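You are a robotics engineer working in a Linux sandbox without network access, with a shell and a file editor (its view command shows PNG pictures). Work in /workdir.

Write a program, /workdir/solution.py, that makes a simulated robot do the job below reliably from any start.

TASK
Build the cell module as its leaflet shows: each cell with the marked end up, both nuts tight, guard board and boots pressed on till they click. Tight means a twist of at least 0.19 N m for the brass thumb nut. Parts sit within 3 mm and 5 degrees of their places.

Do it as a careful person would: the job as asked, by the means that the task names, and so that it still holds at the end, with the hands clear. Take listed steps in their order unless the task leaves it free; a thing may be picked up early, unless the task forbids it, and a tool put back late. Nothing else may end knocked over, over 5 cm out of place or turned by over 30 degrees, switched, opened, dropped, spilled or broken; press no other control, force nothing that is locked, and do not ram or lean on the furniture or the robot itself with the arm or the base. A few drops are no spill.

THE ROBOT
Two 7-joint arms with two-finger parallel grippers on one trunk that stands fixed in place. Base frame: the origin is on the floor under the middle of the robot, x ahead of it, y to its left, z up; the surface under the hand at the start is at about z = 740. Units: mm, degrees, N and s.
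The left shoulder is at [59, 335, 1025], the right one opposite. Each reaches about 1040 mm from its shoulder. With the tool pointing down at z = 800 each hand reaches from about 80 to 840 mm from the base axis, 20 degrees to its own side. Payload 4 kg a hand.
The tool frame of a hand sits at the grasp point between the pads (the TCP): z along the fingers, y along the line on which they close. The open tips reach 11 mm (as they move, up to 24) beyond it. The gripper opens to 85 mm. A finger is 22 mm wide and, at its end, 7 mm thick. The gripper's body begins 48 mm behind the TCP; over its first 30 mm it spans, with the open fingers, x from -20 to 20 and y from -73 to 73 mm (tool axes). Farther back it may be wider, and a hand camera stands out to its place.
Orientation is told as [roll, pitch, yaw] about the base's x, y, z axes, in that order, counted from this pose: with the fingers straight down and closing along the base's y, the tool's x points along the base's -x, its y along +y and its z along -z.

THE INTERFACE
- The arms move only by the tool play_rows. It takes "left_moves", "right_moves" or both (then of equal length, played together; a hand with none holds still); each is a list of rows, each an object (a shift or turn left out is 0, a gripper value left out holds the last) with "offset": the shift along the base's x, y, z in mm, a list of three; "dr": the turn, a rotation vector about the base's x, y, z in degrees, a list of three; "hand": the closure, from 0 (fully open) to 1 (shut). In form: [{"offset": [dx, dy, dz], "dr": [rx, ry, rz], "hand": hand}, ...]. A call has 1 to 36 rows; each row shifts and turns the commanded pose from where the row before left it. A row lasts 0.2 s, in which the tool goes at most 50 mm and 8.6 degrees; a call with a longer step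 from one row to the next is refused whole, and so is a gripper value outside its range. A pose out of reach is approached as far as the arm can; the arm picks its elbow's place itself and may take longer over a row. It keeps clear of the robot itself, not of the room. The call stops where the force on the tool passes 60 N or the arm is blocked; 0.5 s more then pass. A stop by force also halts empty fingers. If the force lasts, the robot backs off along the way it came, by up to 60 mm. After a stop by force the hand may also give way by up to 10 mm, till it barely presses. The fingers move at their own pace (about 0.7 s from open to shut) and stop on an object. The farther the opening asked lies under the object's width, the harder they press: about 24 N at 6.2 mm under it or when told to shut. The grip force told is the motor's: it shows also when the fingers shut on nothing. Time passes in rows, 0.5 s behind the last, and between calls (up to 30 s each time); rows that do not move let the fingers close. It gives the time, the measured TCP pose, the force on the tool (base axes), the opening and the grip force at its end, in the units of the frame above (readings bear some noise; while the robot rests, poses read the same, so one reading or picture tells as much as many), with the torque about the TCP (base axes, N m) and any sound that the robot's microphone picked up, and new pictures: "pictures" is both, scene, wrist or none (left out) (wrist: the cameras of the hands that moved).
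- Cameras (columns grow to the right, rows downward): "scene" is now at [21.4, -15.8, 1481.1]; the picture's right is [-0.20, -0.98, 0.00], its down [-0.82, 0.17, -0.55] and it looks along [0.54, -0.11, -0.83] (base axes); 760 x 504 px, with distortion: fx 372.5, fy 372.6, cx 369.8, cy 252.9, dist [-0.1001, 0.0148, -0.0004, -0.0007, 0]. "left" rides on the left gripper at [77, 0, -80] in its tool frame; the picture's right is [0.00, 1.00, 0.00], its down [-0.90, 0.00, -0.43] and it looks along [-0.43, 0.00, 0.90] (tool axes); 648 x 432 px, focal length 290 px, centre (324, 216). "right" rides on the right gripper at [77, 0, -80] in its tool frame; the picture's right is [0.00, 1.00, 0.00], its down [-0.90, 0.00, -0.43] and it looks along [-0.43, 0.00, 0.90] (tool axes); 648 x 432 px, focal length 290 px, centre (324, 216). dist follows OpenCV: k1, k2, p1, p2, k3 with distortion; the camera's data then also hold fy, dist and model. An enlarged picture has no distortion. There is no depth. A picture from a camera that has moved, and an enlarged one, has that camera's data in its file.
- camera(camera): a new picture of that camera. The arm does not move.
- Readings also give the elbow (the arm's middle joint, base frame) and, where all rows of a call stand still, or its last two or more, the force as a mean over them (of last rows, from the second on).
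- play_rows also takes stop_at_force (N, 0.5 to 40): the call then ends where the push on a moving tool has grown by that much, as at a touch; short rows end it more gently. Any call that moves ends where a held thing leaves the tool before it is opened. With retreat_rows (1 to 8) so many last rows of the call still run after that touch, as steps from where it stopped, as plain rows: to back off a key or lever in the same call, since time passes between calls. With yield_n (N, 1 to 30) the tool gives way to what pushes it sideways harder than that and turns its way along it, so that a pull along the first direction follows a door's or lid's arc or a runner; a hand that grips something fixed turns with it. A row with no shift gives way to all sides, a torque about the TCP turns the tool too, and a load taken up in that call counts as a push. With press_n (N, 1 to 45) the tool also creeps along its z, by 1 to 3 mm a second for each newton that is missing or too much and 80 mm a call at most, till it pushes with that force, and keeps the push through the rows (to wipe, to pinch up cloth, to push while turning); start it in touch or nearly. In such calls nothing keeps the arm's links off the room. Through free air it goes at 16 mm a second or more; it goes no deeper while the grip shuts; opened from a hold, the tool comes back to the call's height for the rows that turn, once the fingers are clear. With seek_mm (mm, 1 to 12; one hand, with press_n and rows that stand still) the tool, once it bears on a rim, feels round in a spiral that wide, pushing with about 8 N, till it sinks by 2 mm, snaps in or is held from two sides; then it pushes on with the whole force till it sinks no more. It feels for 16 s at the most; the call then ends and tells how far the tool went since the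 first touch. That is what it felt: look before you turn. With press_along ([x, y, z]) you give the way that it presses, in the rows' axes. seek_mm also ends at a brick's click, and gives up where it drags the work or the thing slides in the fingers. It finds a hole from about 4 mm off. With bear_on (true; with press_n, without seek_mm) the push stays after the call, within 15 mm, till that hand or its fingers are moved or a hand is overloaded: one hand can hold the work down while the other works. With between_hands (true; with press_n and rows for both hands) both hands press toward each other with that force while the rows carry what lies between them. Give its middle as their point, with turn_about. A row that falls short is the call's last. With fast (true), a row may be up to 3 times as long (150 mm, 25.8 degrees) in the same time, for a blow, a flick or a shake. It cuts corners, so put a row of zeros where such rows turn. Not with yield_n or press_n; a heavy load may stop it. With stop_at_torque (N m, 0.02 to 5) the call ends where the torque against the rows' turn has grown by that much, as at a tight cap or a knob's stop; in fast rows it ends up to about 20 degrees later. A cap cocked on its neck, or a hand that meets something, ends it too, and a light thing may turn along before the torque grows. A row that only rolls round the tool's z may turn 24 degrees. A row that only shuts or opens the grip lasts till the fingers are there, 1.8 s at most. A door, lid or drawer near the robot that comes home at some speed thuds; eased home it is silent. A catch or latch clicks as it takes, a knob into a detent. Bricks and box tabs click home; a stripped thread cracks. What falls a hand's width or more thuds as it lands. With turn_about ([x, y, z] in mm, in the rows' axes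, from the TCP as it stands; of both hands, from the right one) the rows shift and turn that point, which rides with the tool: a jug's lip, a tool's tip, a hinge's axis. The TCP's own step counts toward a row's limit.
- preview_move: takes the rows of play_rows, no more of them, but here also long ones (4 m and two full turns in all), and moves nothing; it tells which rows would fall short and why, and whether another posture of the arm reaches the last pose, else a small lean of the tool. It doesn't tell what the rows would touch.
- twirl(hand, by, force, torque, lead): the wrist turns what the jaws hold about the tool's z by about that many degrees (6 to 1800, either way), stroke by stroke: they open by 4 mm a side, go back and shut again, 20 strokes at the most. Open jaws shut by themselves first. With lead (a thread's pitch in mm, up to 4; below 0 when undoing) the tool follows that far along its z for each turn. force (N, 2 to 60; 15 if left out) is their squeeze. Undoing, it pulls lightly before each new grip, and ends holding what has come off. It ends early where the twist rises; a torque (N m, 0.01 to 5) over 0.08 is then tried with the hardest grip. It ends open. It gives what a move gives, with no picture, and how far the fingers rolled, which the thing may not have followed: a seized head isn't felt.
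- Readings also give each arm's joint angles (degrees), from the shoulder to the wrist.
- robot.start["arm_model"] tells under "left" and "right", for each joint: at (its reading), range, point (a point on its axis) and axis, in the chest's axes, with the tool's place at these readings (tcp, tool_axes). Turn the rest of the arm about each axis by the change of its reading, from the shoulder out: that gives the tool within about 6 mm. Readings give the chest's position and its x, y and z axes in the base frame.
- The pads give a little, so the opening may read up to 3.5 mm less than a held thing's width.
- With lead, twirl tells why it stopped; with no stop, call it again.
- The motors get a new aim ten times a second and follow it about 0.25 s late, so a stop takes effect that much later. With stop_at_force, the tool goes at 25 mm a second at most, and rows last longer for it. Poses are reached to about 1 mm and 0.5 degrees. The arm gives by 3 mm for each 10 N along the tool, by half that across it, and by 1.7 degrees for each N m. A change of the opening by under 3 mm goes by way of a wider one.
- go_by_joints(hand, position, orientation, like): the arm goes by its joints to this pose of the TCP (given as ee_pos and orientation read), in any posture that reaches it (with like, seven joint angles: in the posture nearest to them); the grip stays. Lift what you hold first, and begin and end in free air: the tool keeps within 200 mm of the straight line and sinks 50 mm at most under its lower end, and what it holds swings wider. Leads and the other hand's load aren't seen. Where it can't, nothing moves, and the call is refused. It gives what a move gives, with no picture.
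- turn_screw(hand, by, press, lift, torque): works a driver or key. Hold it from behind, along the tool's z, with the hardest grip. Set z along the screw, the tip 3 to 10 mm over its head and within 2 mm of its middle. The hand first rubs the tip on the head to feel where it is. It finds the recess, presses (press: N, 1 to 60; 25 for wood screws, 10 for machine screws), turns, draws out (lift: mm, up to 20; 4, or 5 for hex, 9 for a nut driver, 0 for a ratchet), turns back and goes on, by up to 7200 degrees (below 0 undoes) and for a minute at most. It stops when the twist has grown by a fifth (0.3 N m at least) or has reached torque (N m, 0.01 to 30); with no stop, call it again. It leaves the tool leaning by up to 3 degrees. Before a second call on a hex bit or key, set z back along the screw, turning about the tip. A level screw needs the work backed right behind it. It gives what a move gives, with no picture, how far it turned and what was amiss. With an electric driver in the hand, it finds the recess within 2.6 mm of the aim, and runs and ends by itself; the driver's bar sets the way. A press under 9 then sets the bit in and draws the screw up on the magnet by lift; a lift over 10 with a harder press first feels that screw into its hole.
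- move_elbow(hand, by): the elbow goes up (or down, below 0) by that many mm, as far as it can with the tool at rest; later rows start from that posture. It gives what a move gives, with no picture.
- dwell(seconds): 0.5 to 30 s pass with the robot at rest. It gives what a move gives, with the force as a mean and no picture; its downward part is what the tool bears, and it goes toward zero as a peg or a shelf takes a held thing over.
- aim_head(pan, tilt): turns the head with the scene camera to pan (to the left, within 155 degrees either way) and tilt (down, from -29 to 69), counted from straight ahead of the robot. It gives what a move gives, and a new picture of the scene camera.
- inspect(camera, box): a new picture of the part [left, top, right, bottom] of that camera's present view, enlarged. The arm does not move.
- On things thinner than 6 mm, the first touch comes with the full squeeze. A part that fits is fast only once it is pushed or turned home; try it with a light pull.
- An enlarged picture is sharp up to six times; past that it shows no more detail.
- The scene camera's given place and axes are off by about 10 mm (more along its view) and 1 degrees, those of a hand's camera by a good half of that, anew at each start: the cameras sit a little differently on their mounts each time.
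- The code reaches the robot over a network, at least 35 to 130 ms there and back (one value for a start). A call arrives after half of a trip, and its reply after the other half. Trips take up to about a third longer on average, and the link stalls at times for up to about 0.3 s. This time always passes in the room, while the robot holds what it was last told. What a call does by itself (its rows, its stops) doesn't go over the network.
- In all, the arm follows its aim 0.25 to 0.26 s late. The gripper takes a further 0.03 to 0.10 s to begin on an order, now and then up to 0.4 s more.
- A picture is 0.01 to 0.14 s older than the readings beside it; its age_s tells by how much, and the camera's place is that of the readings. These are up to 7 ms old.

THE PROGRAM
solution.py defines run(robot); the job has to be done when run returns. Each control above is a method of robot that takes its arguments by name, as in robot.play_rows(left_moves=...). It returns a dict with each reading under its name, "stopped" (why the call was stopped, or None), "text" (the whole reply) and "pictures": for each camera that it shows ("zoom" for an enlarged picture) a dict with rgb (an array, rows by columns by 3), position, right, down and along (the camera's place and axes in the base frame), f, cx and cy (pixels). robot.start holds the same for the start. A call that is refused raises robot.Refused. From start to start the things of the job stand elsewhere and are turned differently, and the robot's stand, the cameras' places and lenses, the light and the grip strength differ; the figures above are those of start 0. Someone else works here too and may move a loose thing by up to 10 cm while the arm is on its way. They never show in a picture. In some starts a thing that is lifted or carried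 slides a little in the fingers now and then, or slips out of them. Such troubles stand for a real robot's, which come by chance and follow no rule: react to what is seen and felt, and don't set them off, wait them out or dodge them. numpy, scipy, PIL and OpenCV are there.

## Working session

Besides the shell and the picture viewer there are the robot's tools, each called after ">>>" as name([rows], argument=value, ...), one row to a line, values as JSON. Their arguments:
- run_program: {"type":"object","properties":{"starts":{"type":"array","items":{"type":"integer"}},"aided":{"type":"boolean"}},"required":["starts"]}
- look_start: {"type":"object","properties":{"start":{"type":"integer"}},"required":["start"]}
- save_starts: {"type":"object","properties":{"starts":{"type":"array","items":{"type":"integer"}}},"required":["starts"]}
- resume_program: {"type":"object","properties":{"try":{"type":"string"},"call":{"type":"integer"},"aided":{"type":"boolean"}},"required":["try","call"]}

Start 0 reads:
time: 0.0
left_ee_pos: [507.0, 195.7, 1026.3]
left_orientation: [0.0, 0.0, 0.0]
left_ft_force: [0.2, 0.3, 0.0]
left_ft_torque: [-0.01, 0.0, -0.05]
left_opening: 85.2
left_finger_force: 0.0
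left_joint angles: [-6.8, 27.1, -37.3, 80.6, 16.4, 77.7, 149.1]
left_elbow: [248.8, 359.1, 1401.6]
right_ee_pos: [411.8, -204.2, 1076.3]
right_orientation: [0.1, -0.1, 0.0]
right_ft_force: [-0.6, -0.1, 0.7]
right_ft_torque: [-0.01, -0.01, 0.02]
right_opening: 85.1
right_finger_force: 0.1
right_joint angles: [-28.1, 18.1, -63.8, 89.9, 16.3, 82.1, 143.1]
right_elbow: [168.1, -397.7, 1428.2]
chest position: [-0.1, -0.1, 1024.9]
chest axes: [[1.0, 0.0, 0.0], [0.0, 1.0, 0.0], [0.0, 0.0, 1.0]]
head pan, tilt: [-11.5, 56.4]
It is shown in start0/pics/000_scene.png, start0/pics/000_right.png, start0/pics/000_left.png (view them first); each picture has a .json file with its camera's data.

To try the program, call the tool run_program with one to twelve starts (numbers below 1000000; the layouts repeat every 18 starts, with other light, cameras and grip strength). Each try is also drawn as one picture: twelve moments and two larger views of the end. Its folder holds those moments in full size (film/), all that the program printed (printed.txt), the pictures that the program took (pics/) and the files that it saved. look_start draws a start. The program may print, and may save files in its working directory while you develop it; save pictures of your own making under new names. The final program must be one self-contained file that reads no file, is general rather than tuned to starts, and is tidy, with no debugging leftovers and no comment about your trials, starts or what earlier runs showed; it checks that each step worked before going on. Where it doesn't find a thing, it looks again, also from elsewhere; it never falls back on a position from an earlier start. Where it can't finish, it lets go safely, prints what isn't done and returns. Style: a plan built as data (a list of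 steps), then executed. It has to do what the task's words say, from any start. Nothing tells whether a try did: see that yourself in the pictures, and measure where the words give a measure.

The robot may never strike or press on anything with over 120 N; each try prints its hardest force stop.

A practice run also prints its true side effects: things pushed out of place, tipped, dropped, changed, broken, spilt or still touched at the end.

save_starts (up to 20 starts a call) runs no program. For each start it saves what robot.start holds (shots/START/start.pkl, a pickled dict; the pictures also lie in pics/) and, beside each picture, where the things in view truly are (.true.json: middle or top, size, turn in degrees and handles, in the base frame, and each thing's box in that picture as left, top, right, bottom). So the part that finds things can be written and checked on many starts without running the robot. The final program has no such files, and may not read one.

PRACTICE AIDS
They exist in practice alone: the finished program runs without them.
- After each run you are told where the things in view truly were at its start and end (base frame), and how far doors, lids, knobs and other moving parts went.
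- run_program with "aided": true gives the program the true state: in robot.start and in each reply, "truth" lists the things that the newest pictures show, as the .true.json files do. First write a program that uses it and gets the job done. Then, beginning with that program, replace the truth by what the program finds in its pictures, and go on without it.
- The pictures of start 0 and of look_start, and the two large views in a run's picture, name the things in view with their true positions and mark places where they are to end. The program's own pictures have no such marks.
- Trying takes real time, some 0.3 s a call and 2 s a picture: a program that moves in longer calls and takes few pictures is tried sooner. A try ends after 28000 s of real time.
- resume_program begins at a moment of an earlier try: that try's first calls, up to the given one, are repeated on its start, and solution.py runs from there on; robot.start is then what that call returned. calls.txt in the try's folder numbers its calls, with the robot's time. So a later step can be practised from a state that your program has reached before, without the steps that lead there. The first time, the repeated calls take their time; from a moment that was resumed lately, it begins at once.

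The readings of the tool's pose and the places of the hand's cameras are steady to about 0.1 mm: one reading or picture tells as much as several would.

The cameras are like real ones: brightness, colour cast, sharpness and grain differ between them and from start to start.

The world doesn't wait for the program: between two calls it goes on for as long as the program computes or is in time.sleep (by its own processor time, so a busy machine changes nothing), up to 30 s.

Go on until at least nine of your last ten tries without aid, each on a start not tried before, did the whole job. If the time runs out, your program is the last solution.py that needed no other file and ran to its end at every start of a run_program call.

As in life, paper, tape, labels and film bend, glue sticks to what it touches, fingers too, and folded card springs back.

```bash
cd /workdir; ls -laR . | head -50; cat start0/pics/*.json; nproc; python3 -c "import cv2,scipy,numpy;print(cv2.__version__,scipy.__version__,numpy.__version__)"
```

```text
.:
total 16
drwxr-xr-x  4 agent agent 4096 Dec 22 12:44 .
drwxr-xr-x 22 root  root  4096 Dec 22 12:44 ..
drwxr-xr-x  2 agent agent 4096 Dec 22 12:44 pics
drwxr-xr-x  3 agent agent 4096 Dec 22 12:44 start0

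./pics:
total 8
drwxr-xr-x 2 agent agent 4096 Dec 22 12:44 .
drwxr-xr-x 4 agent agent 4096 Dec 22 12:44 ..

./start0:
total 12
drwxr-xr-x 3 agent agent 4096 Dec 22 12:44 .
drwxr-xr-x 4 agent agent 4096 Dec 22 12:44 ..
drwxr-xr-x 2 agent agent 4096 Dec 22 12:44 pics

./start0/pics:
total 1196
drwxr-xr-x 2 agent agent   4096 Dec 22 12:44 .
drwxr-xr-x 3 agent agent   4096 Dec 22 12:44 ..
-rw-r--r-- 1 agent agent    195 Jan  1  1970 000_left.json
-rw-r--r-- 1 agent agent 342114 Jan  1  1970 000_left.png
-rw-r--r-- 1 agent agent    194 Jan  1  1970 000_right.json
-rw-r--r-- 1 agent agent 378512 Jan  1  1970 000_right.png
-rw-r--r-- 1 agent agent    276 Jan  1  1970 000_scene.json
-rw-r--r-- 1 agent agent 477029 Jan  1  1970 000_scene.png
{"position": [429.4, 194.1, 1105.4], "right": [0.0003, 1.0, -0.0005], "down": [0.9022, -0.0001, 0.4313], "along": [0.4313, -0.0006, -0.9022], "f": 289.9, "cx": 324.0, "cy": 216.0, "age_s": 0.091}{"position": [334.9, -204.7, 1155.9], "right": [0.0012, 1.0, 0.0013], "down": [0.9016, -0.0016, 0.4325], "along": [0.4325, 0.0007, -0.9016], "f": 289.9, "cx": 324.0, "cy": 216.0, "age_s": 0.089}{"position": [21.4, -15.8, 1481.1], "right": [-0.1995, -0.9799, 0.0], "down": [-0.8157, 0.1661, -0.5541], "along": [0.5429, -0.1105, -0.8325], "f": 372.5, "cx": 369.8, "cy": 252.9, "fy": 372.6, "dist": [-0.1001, 0.0148, -0.0004, -0.0007, 0], "model": "radial", "age_s": 0.084}2
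4.12.0 1.16.1 2.3.5
```

View /workdir/start0/pics/000_scene.png

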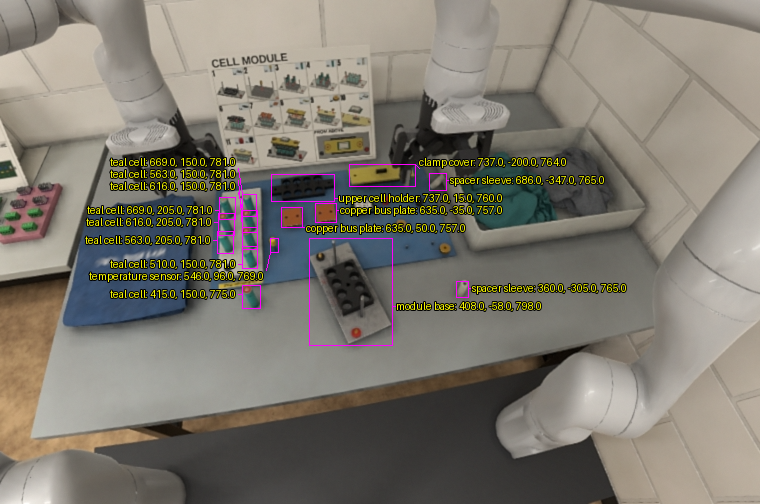

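View /workdir/start0/pics/000_right.png

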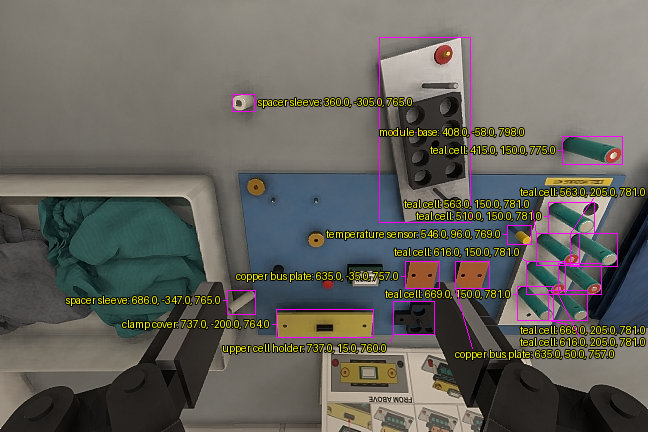

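View /workdir/start0/pics/000_left.png

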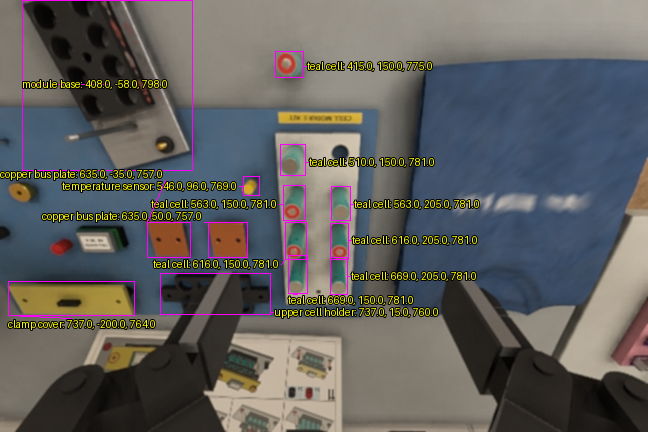

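>>> save_starts(starts=[0,1,2,3,4,5,6,7,8,9,10,11,12,13,14,15,16,17])

```text
shots/0: start.pkl, pics/000_scene.true.json, pics/000_right.true.json, pics/000_left.true.json
shots/1: start.pkl, pics/000_scene.true.json, pics/000_right.true.json, pics/000_left.true.json
shots/2: start.pkl, pics/000_scene.true.json, pics/000_right.true.json, pics/000_left.true.json
shots/3: start.pkl, pics/000_scene.true.json, pics/000_right.true.json, pics/000_left.true.json
shots/4: start.pkl, pics/000_scene.true.json, pics/000_right.true.json, pics/000_left.true.json
shots/5: start.pkl, pics/000_scene.true.json, pics/000_right.true.json, pics/000_left.true.json
shots/6: start.pkl, pics/000_scene.true.json, pics/000_right.true.json, pics/000_left.true.json
shots/7: start.pkl, pics/000_scene.true.json, pics/000_right.true.json, pics/000_left.true.json
shots/8: start.pkl, pics/000_scene.true.json, pics/000_right.true.json, pics/000_left.true.json
shots/9: start.pkl, pics/000_scene.true.json, pics/000_right.true.json, pics/000_left.true.json
shots/10: start.pkl, pics/000_scene.true.json, pics/000_right.true.json, pics/000_left.true.json
shots/11: start.pkl, pics/000_scene.true.json, pics/000_right.true.json, pics/000_left.true.json
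shots/12: start.pkl, pics/000_scene.true.json, pics/000_right.true.json, pics/000_left.true.json
shots/13: start.pkl, pics/000_scene.true.json, pics/000_right.true.json, pics/000_left.true.json
shots/14: start.pkl, pics/000_scene.true.json, pics/000_right.true.json, pics/000_left.true.json
shots/15: start.pkl, pics/000_scene.true.json, pics/000_right.true.json, pics/000_left.true.json
shots/16: start.pkl, pics/000_scene.true.json, pics/000_right.true.json, pics/000_left.true.json
shots/17: start.pkl, pics/000_scene.true.json, pics/000_right.true.json, pics/000_left.true.json
```

```bash
cd /workdir; cat > solution.py <<'E'
def run(robot):
    print(robot.start.keys())
    print(robot.start['text'])
    print(robot.start['arm_model'])
    for t in robot.start.get('truth',[]): print(t)
    r=robot.inspect(camera='scene', box=[200,40,390,175])
    print(r['text']); print({k:v for k,v in r['pictures']['zoom'].items() if k!='rgb'})
    for b in ([205,50,305,117],[285,45,385,112],[210,95,310,162],[285,90,385,157],[220,120,320,187],[285,110,385,177]):
        robot.inspect(camera='scene', box=b)
E
```

```text
(no output)
```

>>> run_program(starts=[0], aided=true)

```text
start 0: the program ran to its end; ended at 1 s after 7 calls; force stops 0; side effects: none; picture: runs/002_start0/film.png
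truly, at the start (base frame, mm): module base middle [408.0, -58.0, 798.0], turned -165.0 degrees; temperature sensor middle [546.0, 96.0, 769.0], turned 177.0 degrees; teal cell middle [415.0, 150.0, 775.0], turned 172.0 degrees; teal cell middle [616.0, 150.0, 781.0], turned 137.0 degrees; teal cell middle [510.0, 150.0, 781.0], turned -176.0 degrees; teal cell middle [669.0, 205.0, 781.0], turned -129.0 degrees; teal cell middle [563.0, 150.0, 781.0], turned -82.0 degrees; teal cell middle [616.0, 205.0, 781.0], turned -35.0 degrees; teal cell middle [563.0, 205.0, 781.0], turned 12.0 degrees; teal cell middle [669.0, 150.0, 781.0], turned 59.0 degrees; spacer sleeve middle [360.0, -305.0, 765.0], turned 24.0 degrees; spacer sleeve middle [686.0, -347.0, 765.0], turned -119.0 degrees; upper cell holder middle [737.0, 15.0, 760.0], turned -90.0 degrees; copper bus plate middle [635.0, 50.0, 757.0], turned -90.0 degrees; copper bus plate middle [635.0, -35.0, 757.0], turned -90.0 degrees; clamp cover middle [737.0, -200.0, 764.0], turned -90.0 degrees
truly, at the end (base frame, mm): module base middle [408.0, -58.0, 798.0], turned -165.0 degrees; temperature sensor middle [546.0, 96.0, 769.0], turned 177.0 degrees; teal cell middle [415.0, 150.0, 775.0], turned 172.0 degrees; teal cell middle [616.0, 150.0, 781.0], turned 137.0 degrees; teal cell middle [510.0, 150.0, 781.0], turned -176.0 degrees; teal cell middle [669.0, 205.0, 781.0], turned -129.0 degrees; teal cell middle [563.0, 150.0, 781.0], turned -82.0 degrees; teal cell middle [616.0, 205.0, 781.0], turned -35.0 degrees; teal cell middle [563.0, 205.0, 781.0], turned 12.0 degrees; teal cell middle [669.0, 150.0, 781.0], turned 59.0 degrees; spacer sleeve middle [360.0, -305.0, 765.0], turned 24.0 degrees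; spacer sleeve middle [686.0, -347.0, 765.0], turned -119.0 degrees; upper cell holder middle [737.0, 15.0, 760.0], turned -90.0 degrees; copper bus plate middle [635.0, 50.0, 757.0], turned -90.0 degrees; copper bus plate middle [635.0, -35.0, 757.0], turned -90.0 degrees; clamp cover middle [737.0, -200.0, 764.0], turned -90.0 degrees
.0, 798.0], 'size': [230.0, 100.0, 110.0], 'yaw': -165.0, 'tilt': 2, 'foot_top_z': [740.0, 857.0]}
{'name': 'temperature sensor', 'centre': [546.0, 96.0, 769.0], 'size': [12.0, 12.0, 46.0], 'yaw': 177.0, 'tilt': 0, 'foot_top_z': [746.0, 792.0]}
{'name': 'teal cell', 'centre': [415.0, 150.0, 775.0], 'size': [21.0, 21.0, 70.0], 'yaw': 172.0, 'tilt': 0, 'foot_top_z': [740.0, 810.0]}
{'name': 'teal cell', 'centre': [616.0, 150.0, 781.0], 'size': [21.0, 21.0, 70.0], 'yaw': 137.0, 'tilt': 0, 'foot_top_z': [746.0, 816.0]}
{'name': 'teal cell', 'centre': [510.0, 150.0, 781.0], 'size': [21.0, 21.0, 70.0], 'yaw': -176.0, 'tilt': 180, 'foot_top_z': [746.0, 816.0]}
{'name': 'teal cell', 'centre': [669.0, 205.0, 781.0], 'size': [21.0, 21.0, 70.0], 'yaw': -129.0, 'tilt': 180, 'foot_top_z': [746.0, 816.0]}
{'name': 'teal cell', 'centre': [563.0, 150.0, 781.0], 'size': [21.0, 21.0, 70.0], 'yaw': -82.0, 'tilt': 0, 'foot_top_z': [746.0, 816.0]}
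{'name': 'teal cell', 'centre': [616.0, 205.0, 781.0], 'size': [21.0, 21.0, 70.0], 'yaw': -35.0, 'tilt': 0, 'foot_top_z': [746.0, 816.0]}
{'name': 'teal cell', 'centre': [563.0, 205.0, 781.0], 'size': [21.0, 21.0, 70.0], 'yaw': 12.0, 'tilt': 180, 'foot_top_z': [746.0, 816.0]}
{'name': 'teal cell', 'centre': [669.0, 150.0, 781.0], 'size': [21.0, 21.0, 70.0], 'yaw': 59.0, 'tilt': 180, 'foot_top_z': [746.0, 816.0]}
{'name': 'spacer sleeve', 'centre': [360.0, -305.0, 765.0], 'size': [16.0, 16.0, 50.0], 'yaw': 24.0, 'tilt': 0, 'foot_top_z': [740.0, 790.0]}
{'name': 'spacer sleeve', 'centre': [686.0, -347.0, 765.0], 'size': [16.0, 16.0, 50.0], 'yaw': -119.0, 'tilt': 37, 'foot_top_z': [738.0, 791.0]}
{'name': 'upper cell holder', 'centre': [737.0, 15.0, 760.0], 'size': [168.0, 72.0, 29.0], 'yaw': -90.0, 'tilt': 0, 'foot_top_z': [746.0, 775.0]}
{'name': 'copper bus plate', 'centre': [635.0, 50.0, 757.0], 'size': [48.0, 56.0, 2.0], 'yaw': -90.0, 'tilt': 0, 'foot_top_z': [756.0, 758.0]}
{'name': 'copper bus plate', 'centre': [635.0, -35.0, 757.0], 'size': [48.0, 56.0, 2.0], 'yaw': -90.0, 'tilt': 0, 'foot_top_z': [756.0, 758.0]}
{'name': 'clamp cover', 'centre': [737.0, -200.0, 764.0], 'size': [172.0, 54.0, 35.0], 'yaw': -90.0, 'tilt': 0, 'foot_top_z': [746.0, 781.0]}
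3.45 times; it has an f, cx and cy of its own
{'position': array([  21.4,  -15.8, 1481.1]), 'right': array([-0.1995, -0.9799,  0.    ]), 'down': array([-0.8157,  0.1661, -0.5541]), 'along': array([ 0.5429, -0.1105, -0.8325]), 'f': 1283.5, 'cx': 652.4, 'cy': 774.0, 'age_s': 0.087}
```

```bash
cd /workdir; ls -R runs | head -60; cat runs/002_start0/printed.txt | head -60; cat runs/002_start0/calls.txt; cat shots/0/pics/000_scene.true.json | head -c 1500
```

```text
runs:
002_start0

runs/002_start0:
calls.txt
film
film.png
pics
printed.txt
solution.py

runs/002_start0/film:
00_0s.png
01_0s.png
02_0s.png
03_0s.png
04_0s.png
05_0s.png
06_1s.png
07_1s.png
08_1s.png
09_1s.png
10_1s.png
11_1s.png

runs/002_start0/pics:
000_left.json
000_left.png
000_right.json
000_right.png
000_scene.json
000_scene.png
001_zoom.json
001_zoom.png
002_zoom.json
002_zoom.png
003_zoom.json
003_zoom.png
004_zoom.json
004_zoom.png
005_zoom.json
005_zoom.png
006_zoom.json
006_zoom.png
007_zoom.json
007_zoom.png
dict_keys(['stopped', 'text', 'time', 'left_ee_pos', 'left_orientation', 'left_ft_force', 'left_ft_torque', 'left_opening', 'left_finger_force', 'left_joint angles', 'left_elbow', 'right_ee_pos', 'right_orientation', 'right_ft_force', 'right_ft_torque', 'right_opening', 'right_finger_force', 'right_joint angles', 'right_elbow', 'chest position', 'chest axes', 'head pan, tilt', 'truth', 'pictures', 'arm_model'])
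time: 0.0
left_ee_pos: [507.0, 195.7, 1026.3]
left_orientation: [0.0, 0.0, 0.0]
left_ft_force: [0.2, 0.3, 0.0]
left_ft_torque: [-0.01, 0.0, -0.05]
left_opening: 85.2
left_finger_force: 0.0
left_joint angles: [-6.8, 27.1, -37.3, 80.6, 16.4, 77.7, 149.1]
left_elbow: [248.8, 359.1, 1401.6]
right_ee_pos: [411.8, -204.2, 1076.3]
right_orientation: [0.1, -0.1, 0.0]
right_ft_force: [-0.6, -0.1, 0.7]
right_ft_torque: [-0.01, -0.01, 0.02]
right_opening: 85.1
right_finger_force: 0.1
right_joint angles: [-28.1, 18.1, -63.8, 89.9, 16.3, 82.1, 143.1]
right_elbow: [168.1, -397.7, 1428.2]
chest position: [-0.1, -0.1, 1024.9]
chest axes: [[1.0, 0.0, 0.0], [0.0, 1.0, 0.0], [0.0, 0.0, 1.0]]
head pan, tilt: [-11.5, 56.4]
{'left': {'at': [-6.83, 27.12, -37.28, 80.62, 16.41, 77.68, 149.12], 'range': [[-175.0, 175.0], [-126.0, 126.0], [-175.0, 175.0], [2.0, 145.0], [-175.0, 175.0], [-117.0, 117.0], [-175.0, 175.0]], 'point': [[60.0, 330.0, -128.4], [59.4, 335.3, 0.0], [153.8, 353.1, 187.2], [246.2, 359.0, 376.3], [418.2, 249.1, 333.7], [507.0, 195.8, 311.1], [507.0, 195.6, 143.7]], 'axis': [[0.0, 0.0, -1.0], [-0.119, 0.9929, 0.0], [0.4526, 0.0542, 0.89], [0.4406, 0.8542, -0.2761], [0.8387, -0.5013, -0.2128], [0.5131, 0.8583, -0.0001], [0.0004, -0.0004, -1.0]], 'slides': [False, False, False, False, False, False, False], 'tcp': [507.0, 195.6, 1.6], 'tool_axes': [[-1.0, -0.0002, -0.0004], [-0.0002, 1.0, -0.0004], [0.0004, -0.0004, -1.0]]}, 'right': {'at': [-28.06, 18.07, -63.81, 89.92, 16.31, 82.11, 143.12], 'range': [[-175.0, 175.0], [-126.0, 126.0], [-175.0, 175.0], [2.0, 145.0], [-175.0, 175.0], [-117.0, 117.0], [-175.0, 175.0]], 'point': [[60.0, -330.0, -128.4], [57.5, -334.7, 0.0], [112.1, -371.1, 200.0], [166.2, -396.7, 401.8], [328.0, -267.8, 375.3], [411.8, -204.8, 360.9], [411.9, -204.4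, 193.5]], 'axis': [[0.0, 0.0, 1.0], [0.4704, 0.8824, 0.0], [-0.2738, 0.1459, -0.9507], [-0.5451, 0.7908, 0.2784], [-0.7928, -0.5942, 0.1355], [-0.5997, 0.8002, 0.0001], [-0.0013, -0.0011, 1.0]], 'slides': [False, False, False, False, False, False, False], 'tcp': [412.1, -204.3, 51.4], 'tool_axes': [[-1.0, 0.0005, -0.0013], [0.0005, 1.0, 0.0011], [0.0013, 0.0011, -1.0]]}}
{'name': 'module base', 'centre': [408.0, -58.0, 798.0], 'size': [230.0, 100.0, 110.0], 'yaw': -165.0, 'tilt': 2, 'foot_top_z': [740.0, 857.0]}
{'name': 'temperature sensor', 'centre': [546.0, 96.0, 769.0], 'size': [12.0, 12.0, 46.0], 'yaw': 177.0, 'tilt': 0, 'foot_top_z': [746.0, 792.0]}
{'name': 'teal cell', 'centre': [415.0, 150.0, 775.0], 'size': [21.0, 21.0, 70.0], 'yaw': 172.0, 'tilt': 0, 'foot_top_z': [740.0, 810.0]}
{'name': 'teal cell', 'centre': [616.0, 150.0, 781.0], 'size': [21.0, 21.0, 70.0], 'yaw': 137.0, 'tilt': 0, 'foot_top_z': [746.0, 816.0]}
{'name': 'teal cell', 'centre': [510.0, 150.0, 781.0], 'size': [21.0, 21.0, 70.0], 'yaw': -176.0, 'tilt': 180, 'foot_top_z': [746.0, 816.0]}
{'name': 'teal cell', 'centre': [669.0, 205.0, 781.0], 'size': [21.0, 21.0, 70.0], 'yaw': -129.0, 'tilt': 180, 'foot_top_z': [746.0, 816.0]}
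{'name': 'teal cell', 'centre': [563.0, 150.0, 781.0], 'size': [21.0, 21.0, 70.0], 'yaw': -82.0, 'tilt': 0, 'foot_top_z': [746.0, 816.0]}
{'name': 'teal cell', 'centre': [616.0, 205.0, 781.0], 'size': [21.0, 21.0, 70.0], 'yaw': -35.0, 'tilt': 0, 'foot_top_z': [746.0, 816.0]}
{'name': 'teal cell', 'centre': [563.0, 205.0, 781.0], 'size': [21.0, 21.0, 70.0], 'yaw': 12.0, 'tilt': 180, 'foot_top_z': [746.0, 816.0]}
{'name': 'teal cell', 'centre': [669.0, 150.0, 781.0], 'size': [21.0, 21.0, 70.0], 'yaw': 59.0, 'tilt': 180, 'foot_top_z': [746.0, 816.0]}
{'name': 'spacer sleeve', 'centre': [360.0, -305.0, 765.0], 'size': [16.0, 16.0, 50.0], 'yaw': 24.0, 'tilt': 0, 'foot_top_z': [740.0, 790.0]}
{'name': 'spacer sleeve', 'centre': [686.0, -347.0, 765.0], 'size': [16.0, 16.0, 50.0], 'yaw': -119.0, 'tilt': 37, 'foot_top_z': [738.0, 791.0]}
{'name': 'upper cell holder', 'centre': [737.0, 15.0, 760.0], 'size': [168.0, 72.0, 29.0], 'yaw': -90.0, 'tilt': 0, 'foot_top_z': [746.0, 775.0]}
{'name': 'copper bus plate', 'centre': [635.0, 50.0, 757.0], 'size': [48.0, 56.0, 2.0], 'yaw': -90.0, 'tilt': 0, 'foot_top_z': [756.0, 758.0]}
{'name': 'copper bus plate', 'centre': [635.0, -35.0, 757.0], 'size': [48.0, 56.0, 2.0], 'yaw': -90.0, 'tilt': 0, 'foot_top_z': [756.0, 758.0]}
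{'name': 'clamp cover', 'centre': [737.0, -200.0, 764.0], 'size': [172.0, 54.0, 35.0], 'yaw': -90.0, 'tilt': 0, 'foot_top_z': [746.0, 781.0]}
3.45 times; it has an f, cx and cy of its own
{'position': array([  21.4,  -15.8, 1481.1]), 'right': array([-0.1995, -0.9799,  0.    ]), 'down': array([-0.8157,  0.1661, -0.5541]), 'along': array([ 0.5429, -0.1105, -0.8325]), 'f': 1283.5, 'cx': 652.4, 'cy': 774.0, 'age_s': 0.087}
1 0.1 s inspect
2 0.1 s inspect
3 0.2 s inspect
4 0.3 s inspect
5 0.3 s inspect
6 0.4 s inspect
7 0.5 s inspect
{"time_s": 0.0, "things": [{"name": "module base", "centre": [408.0, -58.0, 798.0], "size": [230.0, 100.0, 110.0], "yaw": -165.0, "tilt": 2, "foot_top_z": [740.0, 857.0], "box": [309, 238, 392, 345]}, {"name": "temperature sensor", "centre": [546.0, 96.0, 769.0], "size": [12.0, 12.0, 46.0], "yaw": 177.0, "tilt": 0, "foot_top_z": [746.0, 792.0], "box": [270, 238, 278, 252]}, {"name": "teal cell", "centre": [415.0, 150.0, 775.0], "size": [21.0, 21.0, 70.0], "yaw": 172.0, "tilt": 0, "foot_top_z": [740.0, 810.0], "box": [242, 285, 260, 308]}, {"name": "teal cell", "centre": [616.0, 150.0, 781.0], "size": [21.0, 21.0, 70.0], "yaw": 137.0, "tilt": 0, "foot_top_z": [746.0, 816.0], "box": [242, 210, 257, 232]}, {"name": "teal cell", "centre": [510.0, 150.0, 781.0], "size": [21.0, 21.0, 70.0], "yaw": -176.0, "tilt": 180, "foot_top_z": [746.0, 816.0], "box": [242, 246, 257, 268]}, {"name": "teal cell", "centre": [669.0, 205.0, 781.0], "size": [21.0, 21.0, 70.0], "yaw": -129.0, "tilt": 180, "foot_top_z": [746.0, 816.0], "box": [219, 197, 235, 219]}, {"name": "teal cell", "centre": [563.0, 150.0, 781.0], "size": [21.0, 21.0, 70.0], "yaw": -82.0, "tilt": 0, "foot_top_z": [746.0, 816.0], "box": [242, 227, 257, 249]}, {"name": "teal cell", "centre": [616.0, 205.0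, 781.0], "size": [21.0, 21.0, 70.0], "yaw": -35.0, "tilt": 0, "foot_top_z": [746.0, 816.0], "box": [218, 213, 234, 235]}, {"name": "teal cell", "centre": [563.0, 205.0, 781.0], "size": [21.0, 21.0, 70.0], "yaw": 12.0, "tilt": 180, 
```

View /workdir/runs/002_start0/film.png

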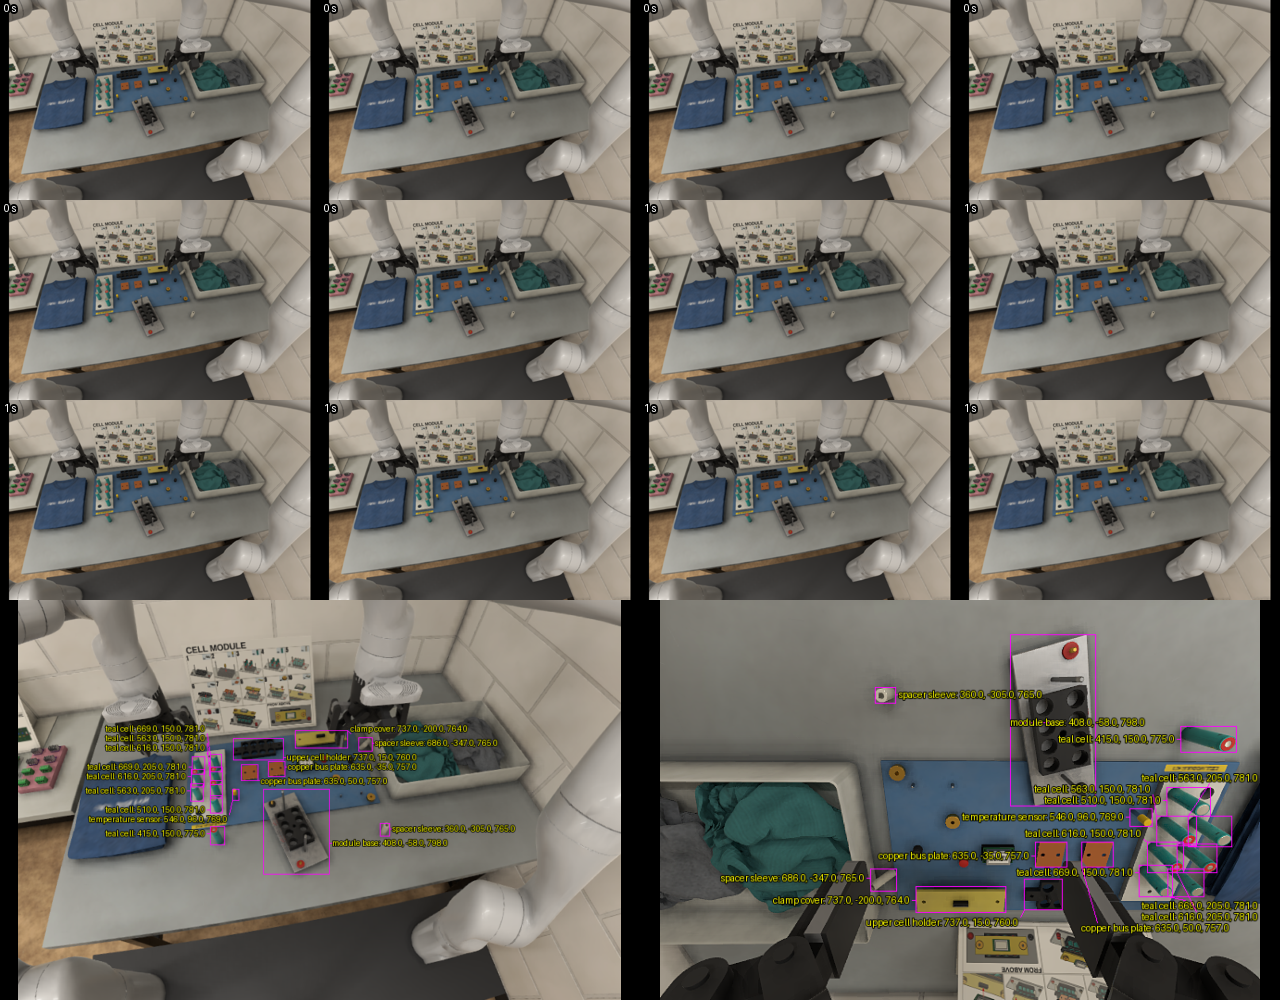

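View /workdir/runs/002_start0/pics/001_zoom.png

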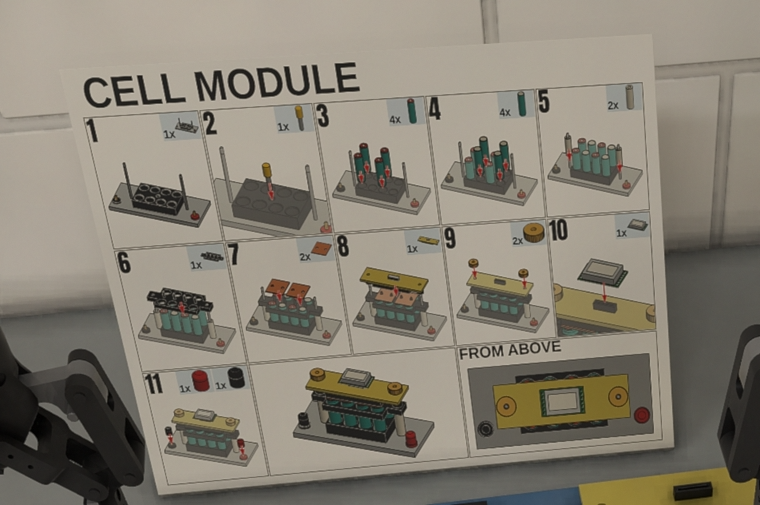

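```bash
cd /workdir; cat > mont.py <<'E'
import sys,cv2,numpy as np
def mont(files,out,cols=2,scale=1.0,label=True):
    ims=[cv2.imread(f) if isinstance(f,str) else f for f in files]
    ims=[cv2.resize(i,None,fx=scale,fy=scale,interpolation=cv2.INTER_AREA if scale<1 else cv2.INTER_CUBIC) for i in ims]
    h=max(i.shape[0] for i in ims);w=max(i.shape[1] for i in ims)
    rows=(len(ims)+cols-1)//cols
    M=np.zeros((rows*h,cols*w,3),np.uint8)
    for k,i in enumerate(ims):
        M[k//cols*h:k//cols*h+i.shape[0],k%cols*w:k%cols*w+i.shape[1]]=i
        if label and isinstance(files[k],str):
            p=files[k].split('/')
            cv2.putText(M,(p[1]+' ' if len(p)>2 else '')+p[-1][:-4],(k%cols*w+3,k//cols*h+12),0,0.45,(0,255,255),1)
    cv2.imwrite(out,M)
if __name__=='__main__':
    mont(sys.argv[4:],sys.argv[1],int(sys.argv[2]),float(sys.argv[3]))
E
python3 mont.py pics/m.png 2 1 runs/002_start0/pics/00[2-7]_zoom.png
```

```text
(no output)
```

View /workdir/pics/m.png

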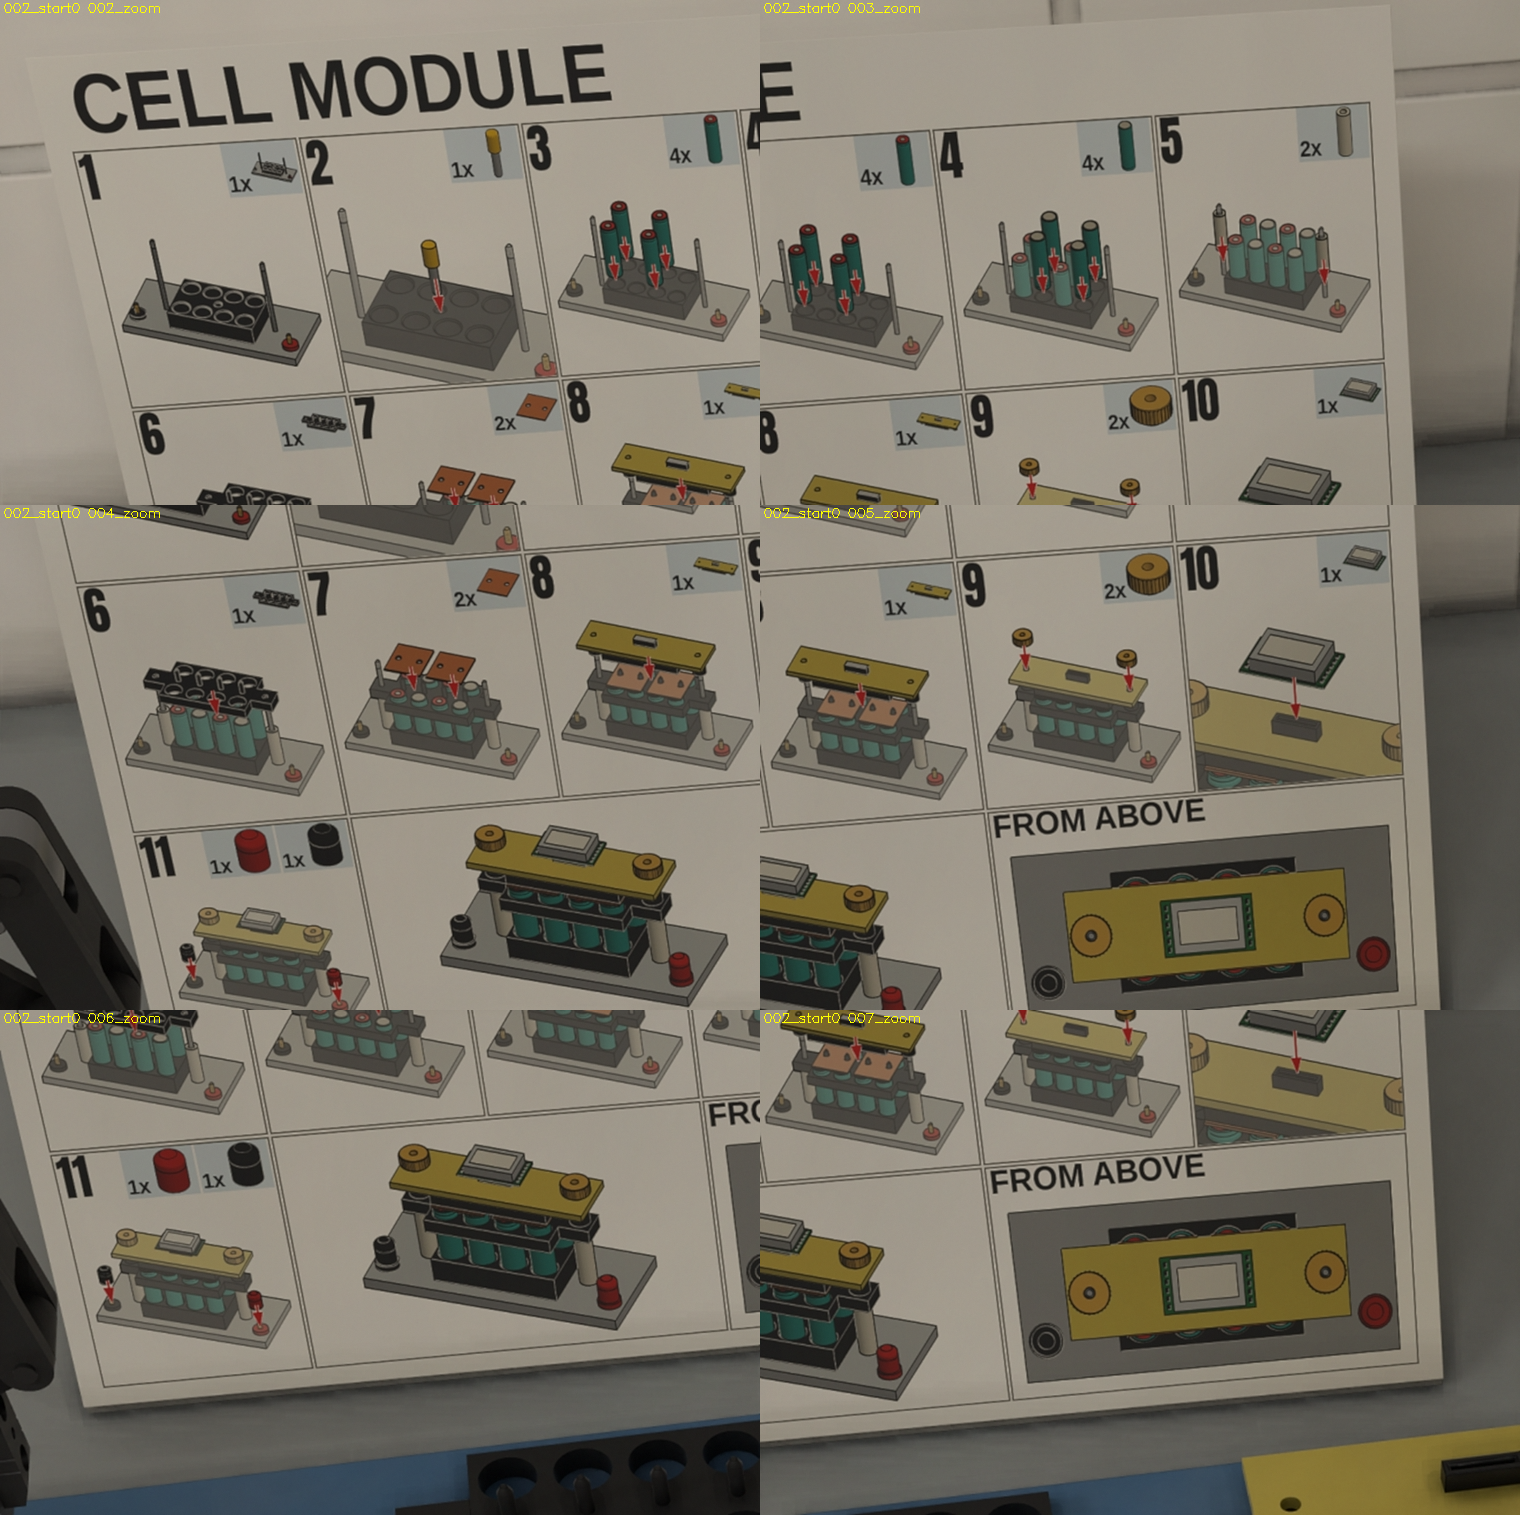

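```bash
cd /workdir; ls shots/1/pics; python3 mont.py pics/m1.png 3 0.85 shots/{0,1,2,3,4,5,6,7,8}/pics/000_scene.png;  python3 mont.py pics/m2.png 3 0.85 shots/{9,10,11,12,13,14,15,16,17}/pics/000_scene.png
python3 - <<'E'
import json,pickle
for s in range(18):
    T={}
    for c in ('scene','left','right'):
        for t in json.load(open(f'shots/{s}/pics/000_{c}.true.json'))['things']:
            T[(t['name'],tuple(t['centre']))]=t
    d=pickle.load(open(f'shots/{s}/start.pkl','rb'))
    print('==',s,d['left_ee_pos'],d['right_ee_pos'],d['chest position'],d['head pan, tilt'])
    print('; '.join(f"{k[0].split()[-1]} {[int(v) for v in k[1]]} y{t['yaw']:.0f} t{t['tilt']}" if 'cell'!=k[0].split()[-1] else f"c{[int(v) for v in k[1]]}t{t['tilt']}" for k,t in T.items()))
E
```

```text
000_left.json
000_left.png
000_left.true.json
000_right.json
000_right.png
000_right.true.json
000_scene.json
000_scene.png
000_scene.true.json
== 0 [507.0, 195.7, 1026.3] [411.8, -204.2, 1076.3] [-0.1, -0.1, 1024.9] [-11.5, 56.4]
base [408, -58, 798] y-165 t2; sensor [546, 96, 769] y177 t0; c[415, 150, 775]t0; c[616, 150, 781]t0; c[510, 150, 781]t180; c[669, 205, 781]t180; c[563, 150, 781]t0; c[616, 205, 781]t0; c[563, 205, 781]t180; c[669, 150, 781]t180; sleeve [360, -305, 765] y24 t0; sleeve [686, -347, 765] y-119 t37; holder [737, 15, 760] y-90 t0; plate [635, 50, 757] y-90 t0; plate [635, -35, 757] y-90 t0; cover [737, -200, 764] y-90 t0
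== 1 [490.8, 233.9, 1019.8] [516.0, -170.7, 1043.9] [-0.0, -0.1, 1024.6] [4.9, 53.6]
base [462, -115, 798] y91 t4; sensor [713, 142, 769] y-164 t0; c[349, 226, 775]t0; c[631, 123, 781]t0; c[559, 190, 781]t180; c[718, 244, 781]t180; c[612, 190, 781]t0; c[665, 244, 781]t0; c[612, 245, 781]t180; c[718, 189, 781]t180; sleeve [599, -129, 771] y-15 t0; sleeve [654, -228, 771] y176 t0; holder [784, 53, 760] y-91 t0; plate [683, 89, 757] y-91 t0; plate [682, 4, 757] y-91 t0; cover [748, -164, 764] y83 t0
== 2 [565.2, 334.8, 996.8] [437.2, -143.0, 1062.0] [-0.1, 0.1, 1024.9] [5.8, 56.2]
base [393, 67, 798] y-103 t3; sensor [503, 7, 769] y52 t0; c[445, 255, 775]t0; c[616, 200, 781]t0; c[510, 200, 781]t180; c[669, 255, 781]t180; c[589, -49, 781]t0; c[616, 255, 781]t0; c[563, 255, 781]t180; c[669, 200, 781]t180; sleeve [496, -37, 771] y33 t0; sleeve [571, 5, 771] y-90 t0; holder [737, 65, 760] y-90 t0; plate [635, 100, 757] y-90 t0; plate [635, 15, 757] y-90 t0; cover [736, -164, 764] y-111 t0
== 3 [537.2, 81.3, 990.8] [448.9, -306.2, 1064.2] [-0.1, 0.2, 1024.8] [-8.8, 56.1]
base [419, -110, 798] y-45 t2; sensor [563, 4, 769] y-13 t0; c[425, 91, 750]t90; c[616, 40, 781]t0; c[510, 40, 781]t180; c[669, 96, 781]t180; c[563, 40, 781]t0; c[616, 95, 781]t0; c[563, 95, 781]t180; c[669, 41, 781]t180; sleeve [435, -380, 747] y-77 t90; sleeve [668, -361, 771] y22 t0; holder [738, -94, 760] y-90 t0; plate [636, -60, 757] y-90 t0; plate [637, -145, 757] y-90 t0; cover [757, -344, 764] y-95 t0
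== 4 [444.2, 117.6, 1048.7] [466.5, -278.7, 1077.7] [-0.0, -0.1, 1025.0] [-10.5, 53.8]
base [464, -118, 798] y-21 t2; sensor [486, 26, 746] y100 t90; c[545, 140, 781]t0; c[632, 7, 781]t0; c[560, 50, 781]t180; c[719, 105, 781]t180; c[588, 4, 781]t0; c[666, 105, 781]t0; c[613, 105, 781]t180; c[719, 50, 781]t180; sleeve [657, -425, 771] y-120 t0; sleeve [475, -304, 765] y-64 t0; holder [796, -93, 760] y86 t0; plate [685, -50, 757] y-90 t0; plate [685, -135, 757] y-90 t0; cover [787, -300, 764] y-90 t0
== 5 [516.3, 169.3, 1010.8] [496.7, -221.2, 1034.4] [-0.0, -0.1, 1024.7] [-10.3, 48.2]
base [514, -15, 799] y-173 t1; sensor [765, 241, 769] y-60 t0; c[562, 239, 781]t0; c[702, 99, 781]t0; c[560, 150, 781]t180; c[719, 205, 781]t180; c[595, 109, 781]t0; c[666, 205, 781]t0; c[613, 205, 781]t180; c[719, 150, 781]t180; sleeve [427, -159, 765] y3 t0; sleeve [869, -166, 747] y-97 t90; holder [787, 15, 760] y-90 t0; plate [685, 50, 757] y-90 t0; plate [685, -35, 757] y-90 t0; cover [787, -200, 764] y-90 t0
== 6 [451.9, 84.9, 1039.4] [452.2, -301.3, 1073.8] [0.0, 0.1, 1025.0] [-13.1, 54.2]
base [508, -58, 801] y76 t0; sensor [834, 201, 763] y-95 t0; c[384, 97, 775]t0; c[616, 100, 781]t0; c[510, 100, 781]t180; c[669, 155, 781]t180; c[563, 100, 781]t0; c[616, 155, 781]t0; c[563, 155, 781]t180; c[669, 100, 781]t180; sleeve [625, -391, 765] y32 t0; sleeve [423, -256, 765] y-1 t0; holder [737, -35, 760] y-90 t0; plate [635, 0, 757] y-90 t0; plate [635, -85, 757] y-90 t0; cover [739, -235, 764] y76 t0
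== 7 [437.9, 140.3, 1053.1] [423.8, -178.3, 1065.4] [0.2, -0.1, 1024.9] [-11.8, 57.5]
base [438, -6, 798] y105 t3; sensor [567, -81, 769] y-3 t0; c[441, 194, 775]t0; c[616, 150, 781]t0; c[510, 150, 781]t180; c[669, 205, 781]t180; c[569, 31, 781]t0; c[616, 205, 781]t0; c[563, 205, 781]t180; c[669, 150, 781]t180; sleeve [712, -320, 771] y164 t0; sleeve [675, -217, 771] y147 t0; holder [737, 15, 760] y-90 t0; plate [635, 50, 757] y-90 t0; plate [635, -35, 757] y-90 t0; cover [472, -252, 761] y18 t6
== 8 [420.0, 186.9, 1069.8] [431.6, -158.3, 1097.3] [0.1, -0.1, 1024.8] [0.1, 53.3]
base [472, -75, 798] y1 t2; sensor [491, 50, 763] y147 t0; c[445, 194, 775]t0; c[690, 156, 781]t0; c[560, 200, 781]t180; c[719, 255, 781]t180; c[616, 153, 781]t0; c[666, 255, 781]t0; c[613, 255, 781]t180; c[719, 200, 781]t180; sleeve [836, -126, 771] y96 t0; sleeve [668, -265, 771] y120 t0; holder [787, 65, 760] y-90 t0; plate [685, 100, 757] y-90 t0; plate [685, 15, 757] y-90 t0; cover [787, -150, 764] y-90 t0
== 9 [430.7, 161.5, 1088.1] [431.5, -158.8, 1100.1] [-0.0, -0.0, 1024.8] [-1.6, 53.2]
base [487, 34, 798] y-175 t2; sensor [462, 119, 763] y71 t0; c[566, 202, 781]t0; c[668, 104, 781]t0; c[566, 147, 781]t180; c[725, 203, 781]t180; c[619, 147, 781]t0; c[672, 202, 781]t0; c[619, 202, 781]t180; c[725, 148, 781]t180; sleeve [392, -252, 765] y81 t0; sleeve [562, -186, 771] y124 t0; holder [786, -10, 760] y-87 t0; plate [692, 47, 757] y-90 t0; plate [692, -38, 757] y-90 t0; cover [794, -202, 764] y-90 t0
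== 10 [440.0, 133.5, 1082.8] [481.9, -251.3, 1006.4] [-0.2, 0.2, 1024.7] [4.2, 65.0]
base [418, -89, 798] y155 t2; sensor [656, 102, 769] y64 t0; c[289, 165, 775]t0; c[608, 111, 781]t0; c[513, 146, 781]t180; c[672, 201, 781]t180; c[530, 103, 781]t0; c[619, 201, 781]t0; c[566, 201, 781]t180; c[672, 146, 781]t180; sleeve [651, -348, 767] y-10 t29; sleeve [755, -321, 771] y-115 t0; holder [747, 25, 760] y93 t0; plate [638, 46, 757] y-90 t0; plate [638, -39, 757] y-90 t0; cover [766, -194, 764] y98 t0
== 11 [425.7, 174.2, 1090.9] [432.5, -156.0, 1054.6] [-0.1, -0.1, 1024.8] [-6.4, 52.8]
base [575, 10, 801] y-90 t0; sensor [568, 258, 760] y96 t58; c[390, 140, 775]t0; c[666, 200, 781]t0; c[560, 200, 781]t180; c[719, 255, 781]t180; c[604, 160, 781]t0; c[666, 255, 781]t0; c[613, 255, 781]t180; c[719, 200, 781]t180; sleeve [749, -56, 771] y-15 t0; sleeve [473, -51, 747] y100 t90; holder [787, 65, 760] y-90 t0; plate [685, 100, 757] y-90 t0; plate [685, 15, 757] y-90 t0; cover [806, -210, 764] y-80 t0
== 12 [446.1, 112.0, 1059.4] [484.3, -246.6, 1062.2] [0.0, -0.0, 1024.8] [-10.4, 54.2]
base [465, -83, 798] y35 t2; sensor [765, -102, 769] y31 t0; c[475, 192, 751]t90; c[637, 107, 781]t0; c[560, 150, 781]t180; c[719, 205, 781]t180; c[590, 103, 781]t0; c[666, 205, 781]t0; c[613, 205, 781]t180; c[719, 150, 781]t180; sleeve [463, 90, 765] y121 t0; sleeve [440, -282, 765] y-129 t0; holder [787, 15, 760] y-90 t0; plate [685, 50, 757] y-90 t0; plate [685, -35, 757] y-90 t0; cover [783, -230, 764] y-103 t0
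== 13 [519.8, 159.3, 1026.9] [506.1, -198.1, 1017.1] [-0.0, -0.0, 1024.9] [1.6, 55.9]
base [442, -21, 799] y-156 t2; sensor [805, 74, 763] y-173 t0; c[281, 145, 775]t0; c[599, -68, 781]t0; c[510, 200, 781]t180; c[669, 255, 781]t180; c[563, 200, 781]t0; c[616, 255, 781]t0; c[563, 255, 781]t180; c[669, 200, 781]t180; sleeve [679, -293, 765] y-137 t0; sleeve [466, -251, 771] y126 t0; holder [737, 65, 760] y-90 t0; plate [635, 100, 757] y-90 t0; plate [635, 15, 757] y-90 t0; cover [737, -150, 764] y-90 t0
== 14 [457.4, 293.2, 1035.6] [508.8, -190.6, 1046.0] [0.1, -0.0, 1024.8] [9.1, 56.8]
base [420, 53, 798] y-37 t2; sensor [513, 312, 769] y46 t0; c[413, 339, 751]t90; c[616, 250, 781]t0; c[510, 250, 781]t180; c[669, 305, 781]t180; c[563, 250, 781]t0; c[616, 305, 781]t0; c[563, 305, 781]t180; c[669, 250, 781]t180; sleeve [808, -110, 765] y59 t0; sleeve [678, -58, 771] y74 t0; holder [737, 115, 760] y-90 t0; plate [635, 150, 757] y-90 t0; plate [635, 65, 757] y-90 t0; cover [737, -100, 764] y-90 t0
== 15 [419.5, 188.2, 1079.3] [421.3, -184.0, 1093.4] [0.1, 0.0, 1024.9] [2.8, 52.8]
base [575, 10, 801] y-90 t0; sensor [829, 202, 769] y-163 t0; c[363, 204, 775]t0; c[666, 200, 781]t0; c[560, 200, 781]t180; c[719, 255, 781]t180; c[592, 156, 781]t0; c[666, 255, 781]t0; c[613, 255, 781]t180; c[719, 200, 781]t180; sleeve [596, -222, 771] y21 t0; sleeve [493, -204, 765] y36 t0; holder [787, 65, 760] y-90 t0; plate [685, 100, 757] y-90 t0; plate [685, 15, 757] y-90 t0; cover [787, -150, 764] y-90 t0
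== 16 [530.4, 259.0, 993.3] [511.7, -183.6, 1034.1] [0.0, -0.1, 1024.7] [-10.8, 58.9]
base [447, 0, 799] y-36 t2; sensor [786, -130, 769] y-73 t0; c[313, 140, 775]t0; c[616, 150, 781]t0; c[510, 150, 781]t180; c[669, 205, 781]t180; c[563, 150, 781]t0; c[616, 205, 781]t0; c[563, 205, 781]t180; c[669, 150, 781]t180; sleeve [730, -315, 771] y44 t0; sleeve [637, -343, 765] y3 t0; holder [737, 15, 760] y-90 t0; plate [635, 50, 757] y-90 t0; plate [635, -35, 757] y-90 t0; cover [737, -200, 764] y-90 t0
== 17 [439.8, 134.2, 1072.5] [504.6, -201.9, 1048.2] [-0.0, -0.0, 1024.8] [1.4, 51.4]
base [505, -41, 798] y-73 t2; sensor [725, 109, 769] y-64 t0; c[561, 231, 781]t0; c[683, 54, 781]t0; c[610, 150, 781]t180; c[769, 205, 781]t180; c[667, 11, 781]t0; c[716, 205, 781]t0; c[663, 205, 781]t180; c[769, 150, 781]t180; sleeve [491, -320, 765] y-79 t0; sleeve [665, -237, 771] y-139 t0; holder [837, 15, 760] y-90 t0; plate [735, 50, 757] y-90 t0; plate [735, -35, 757] y-90 t0; cover [837, -200, 764] y-90 t0
```

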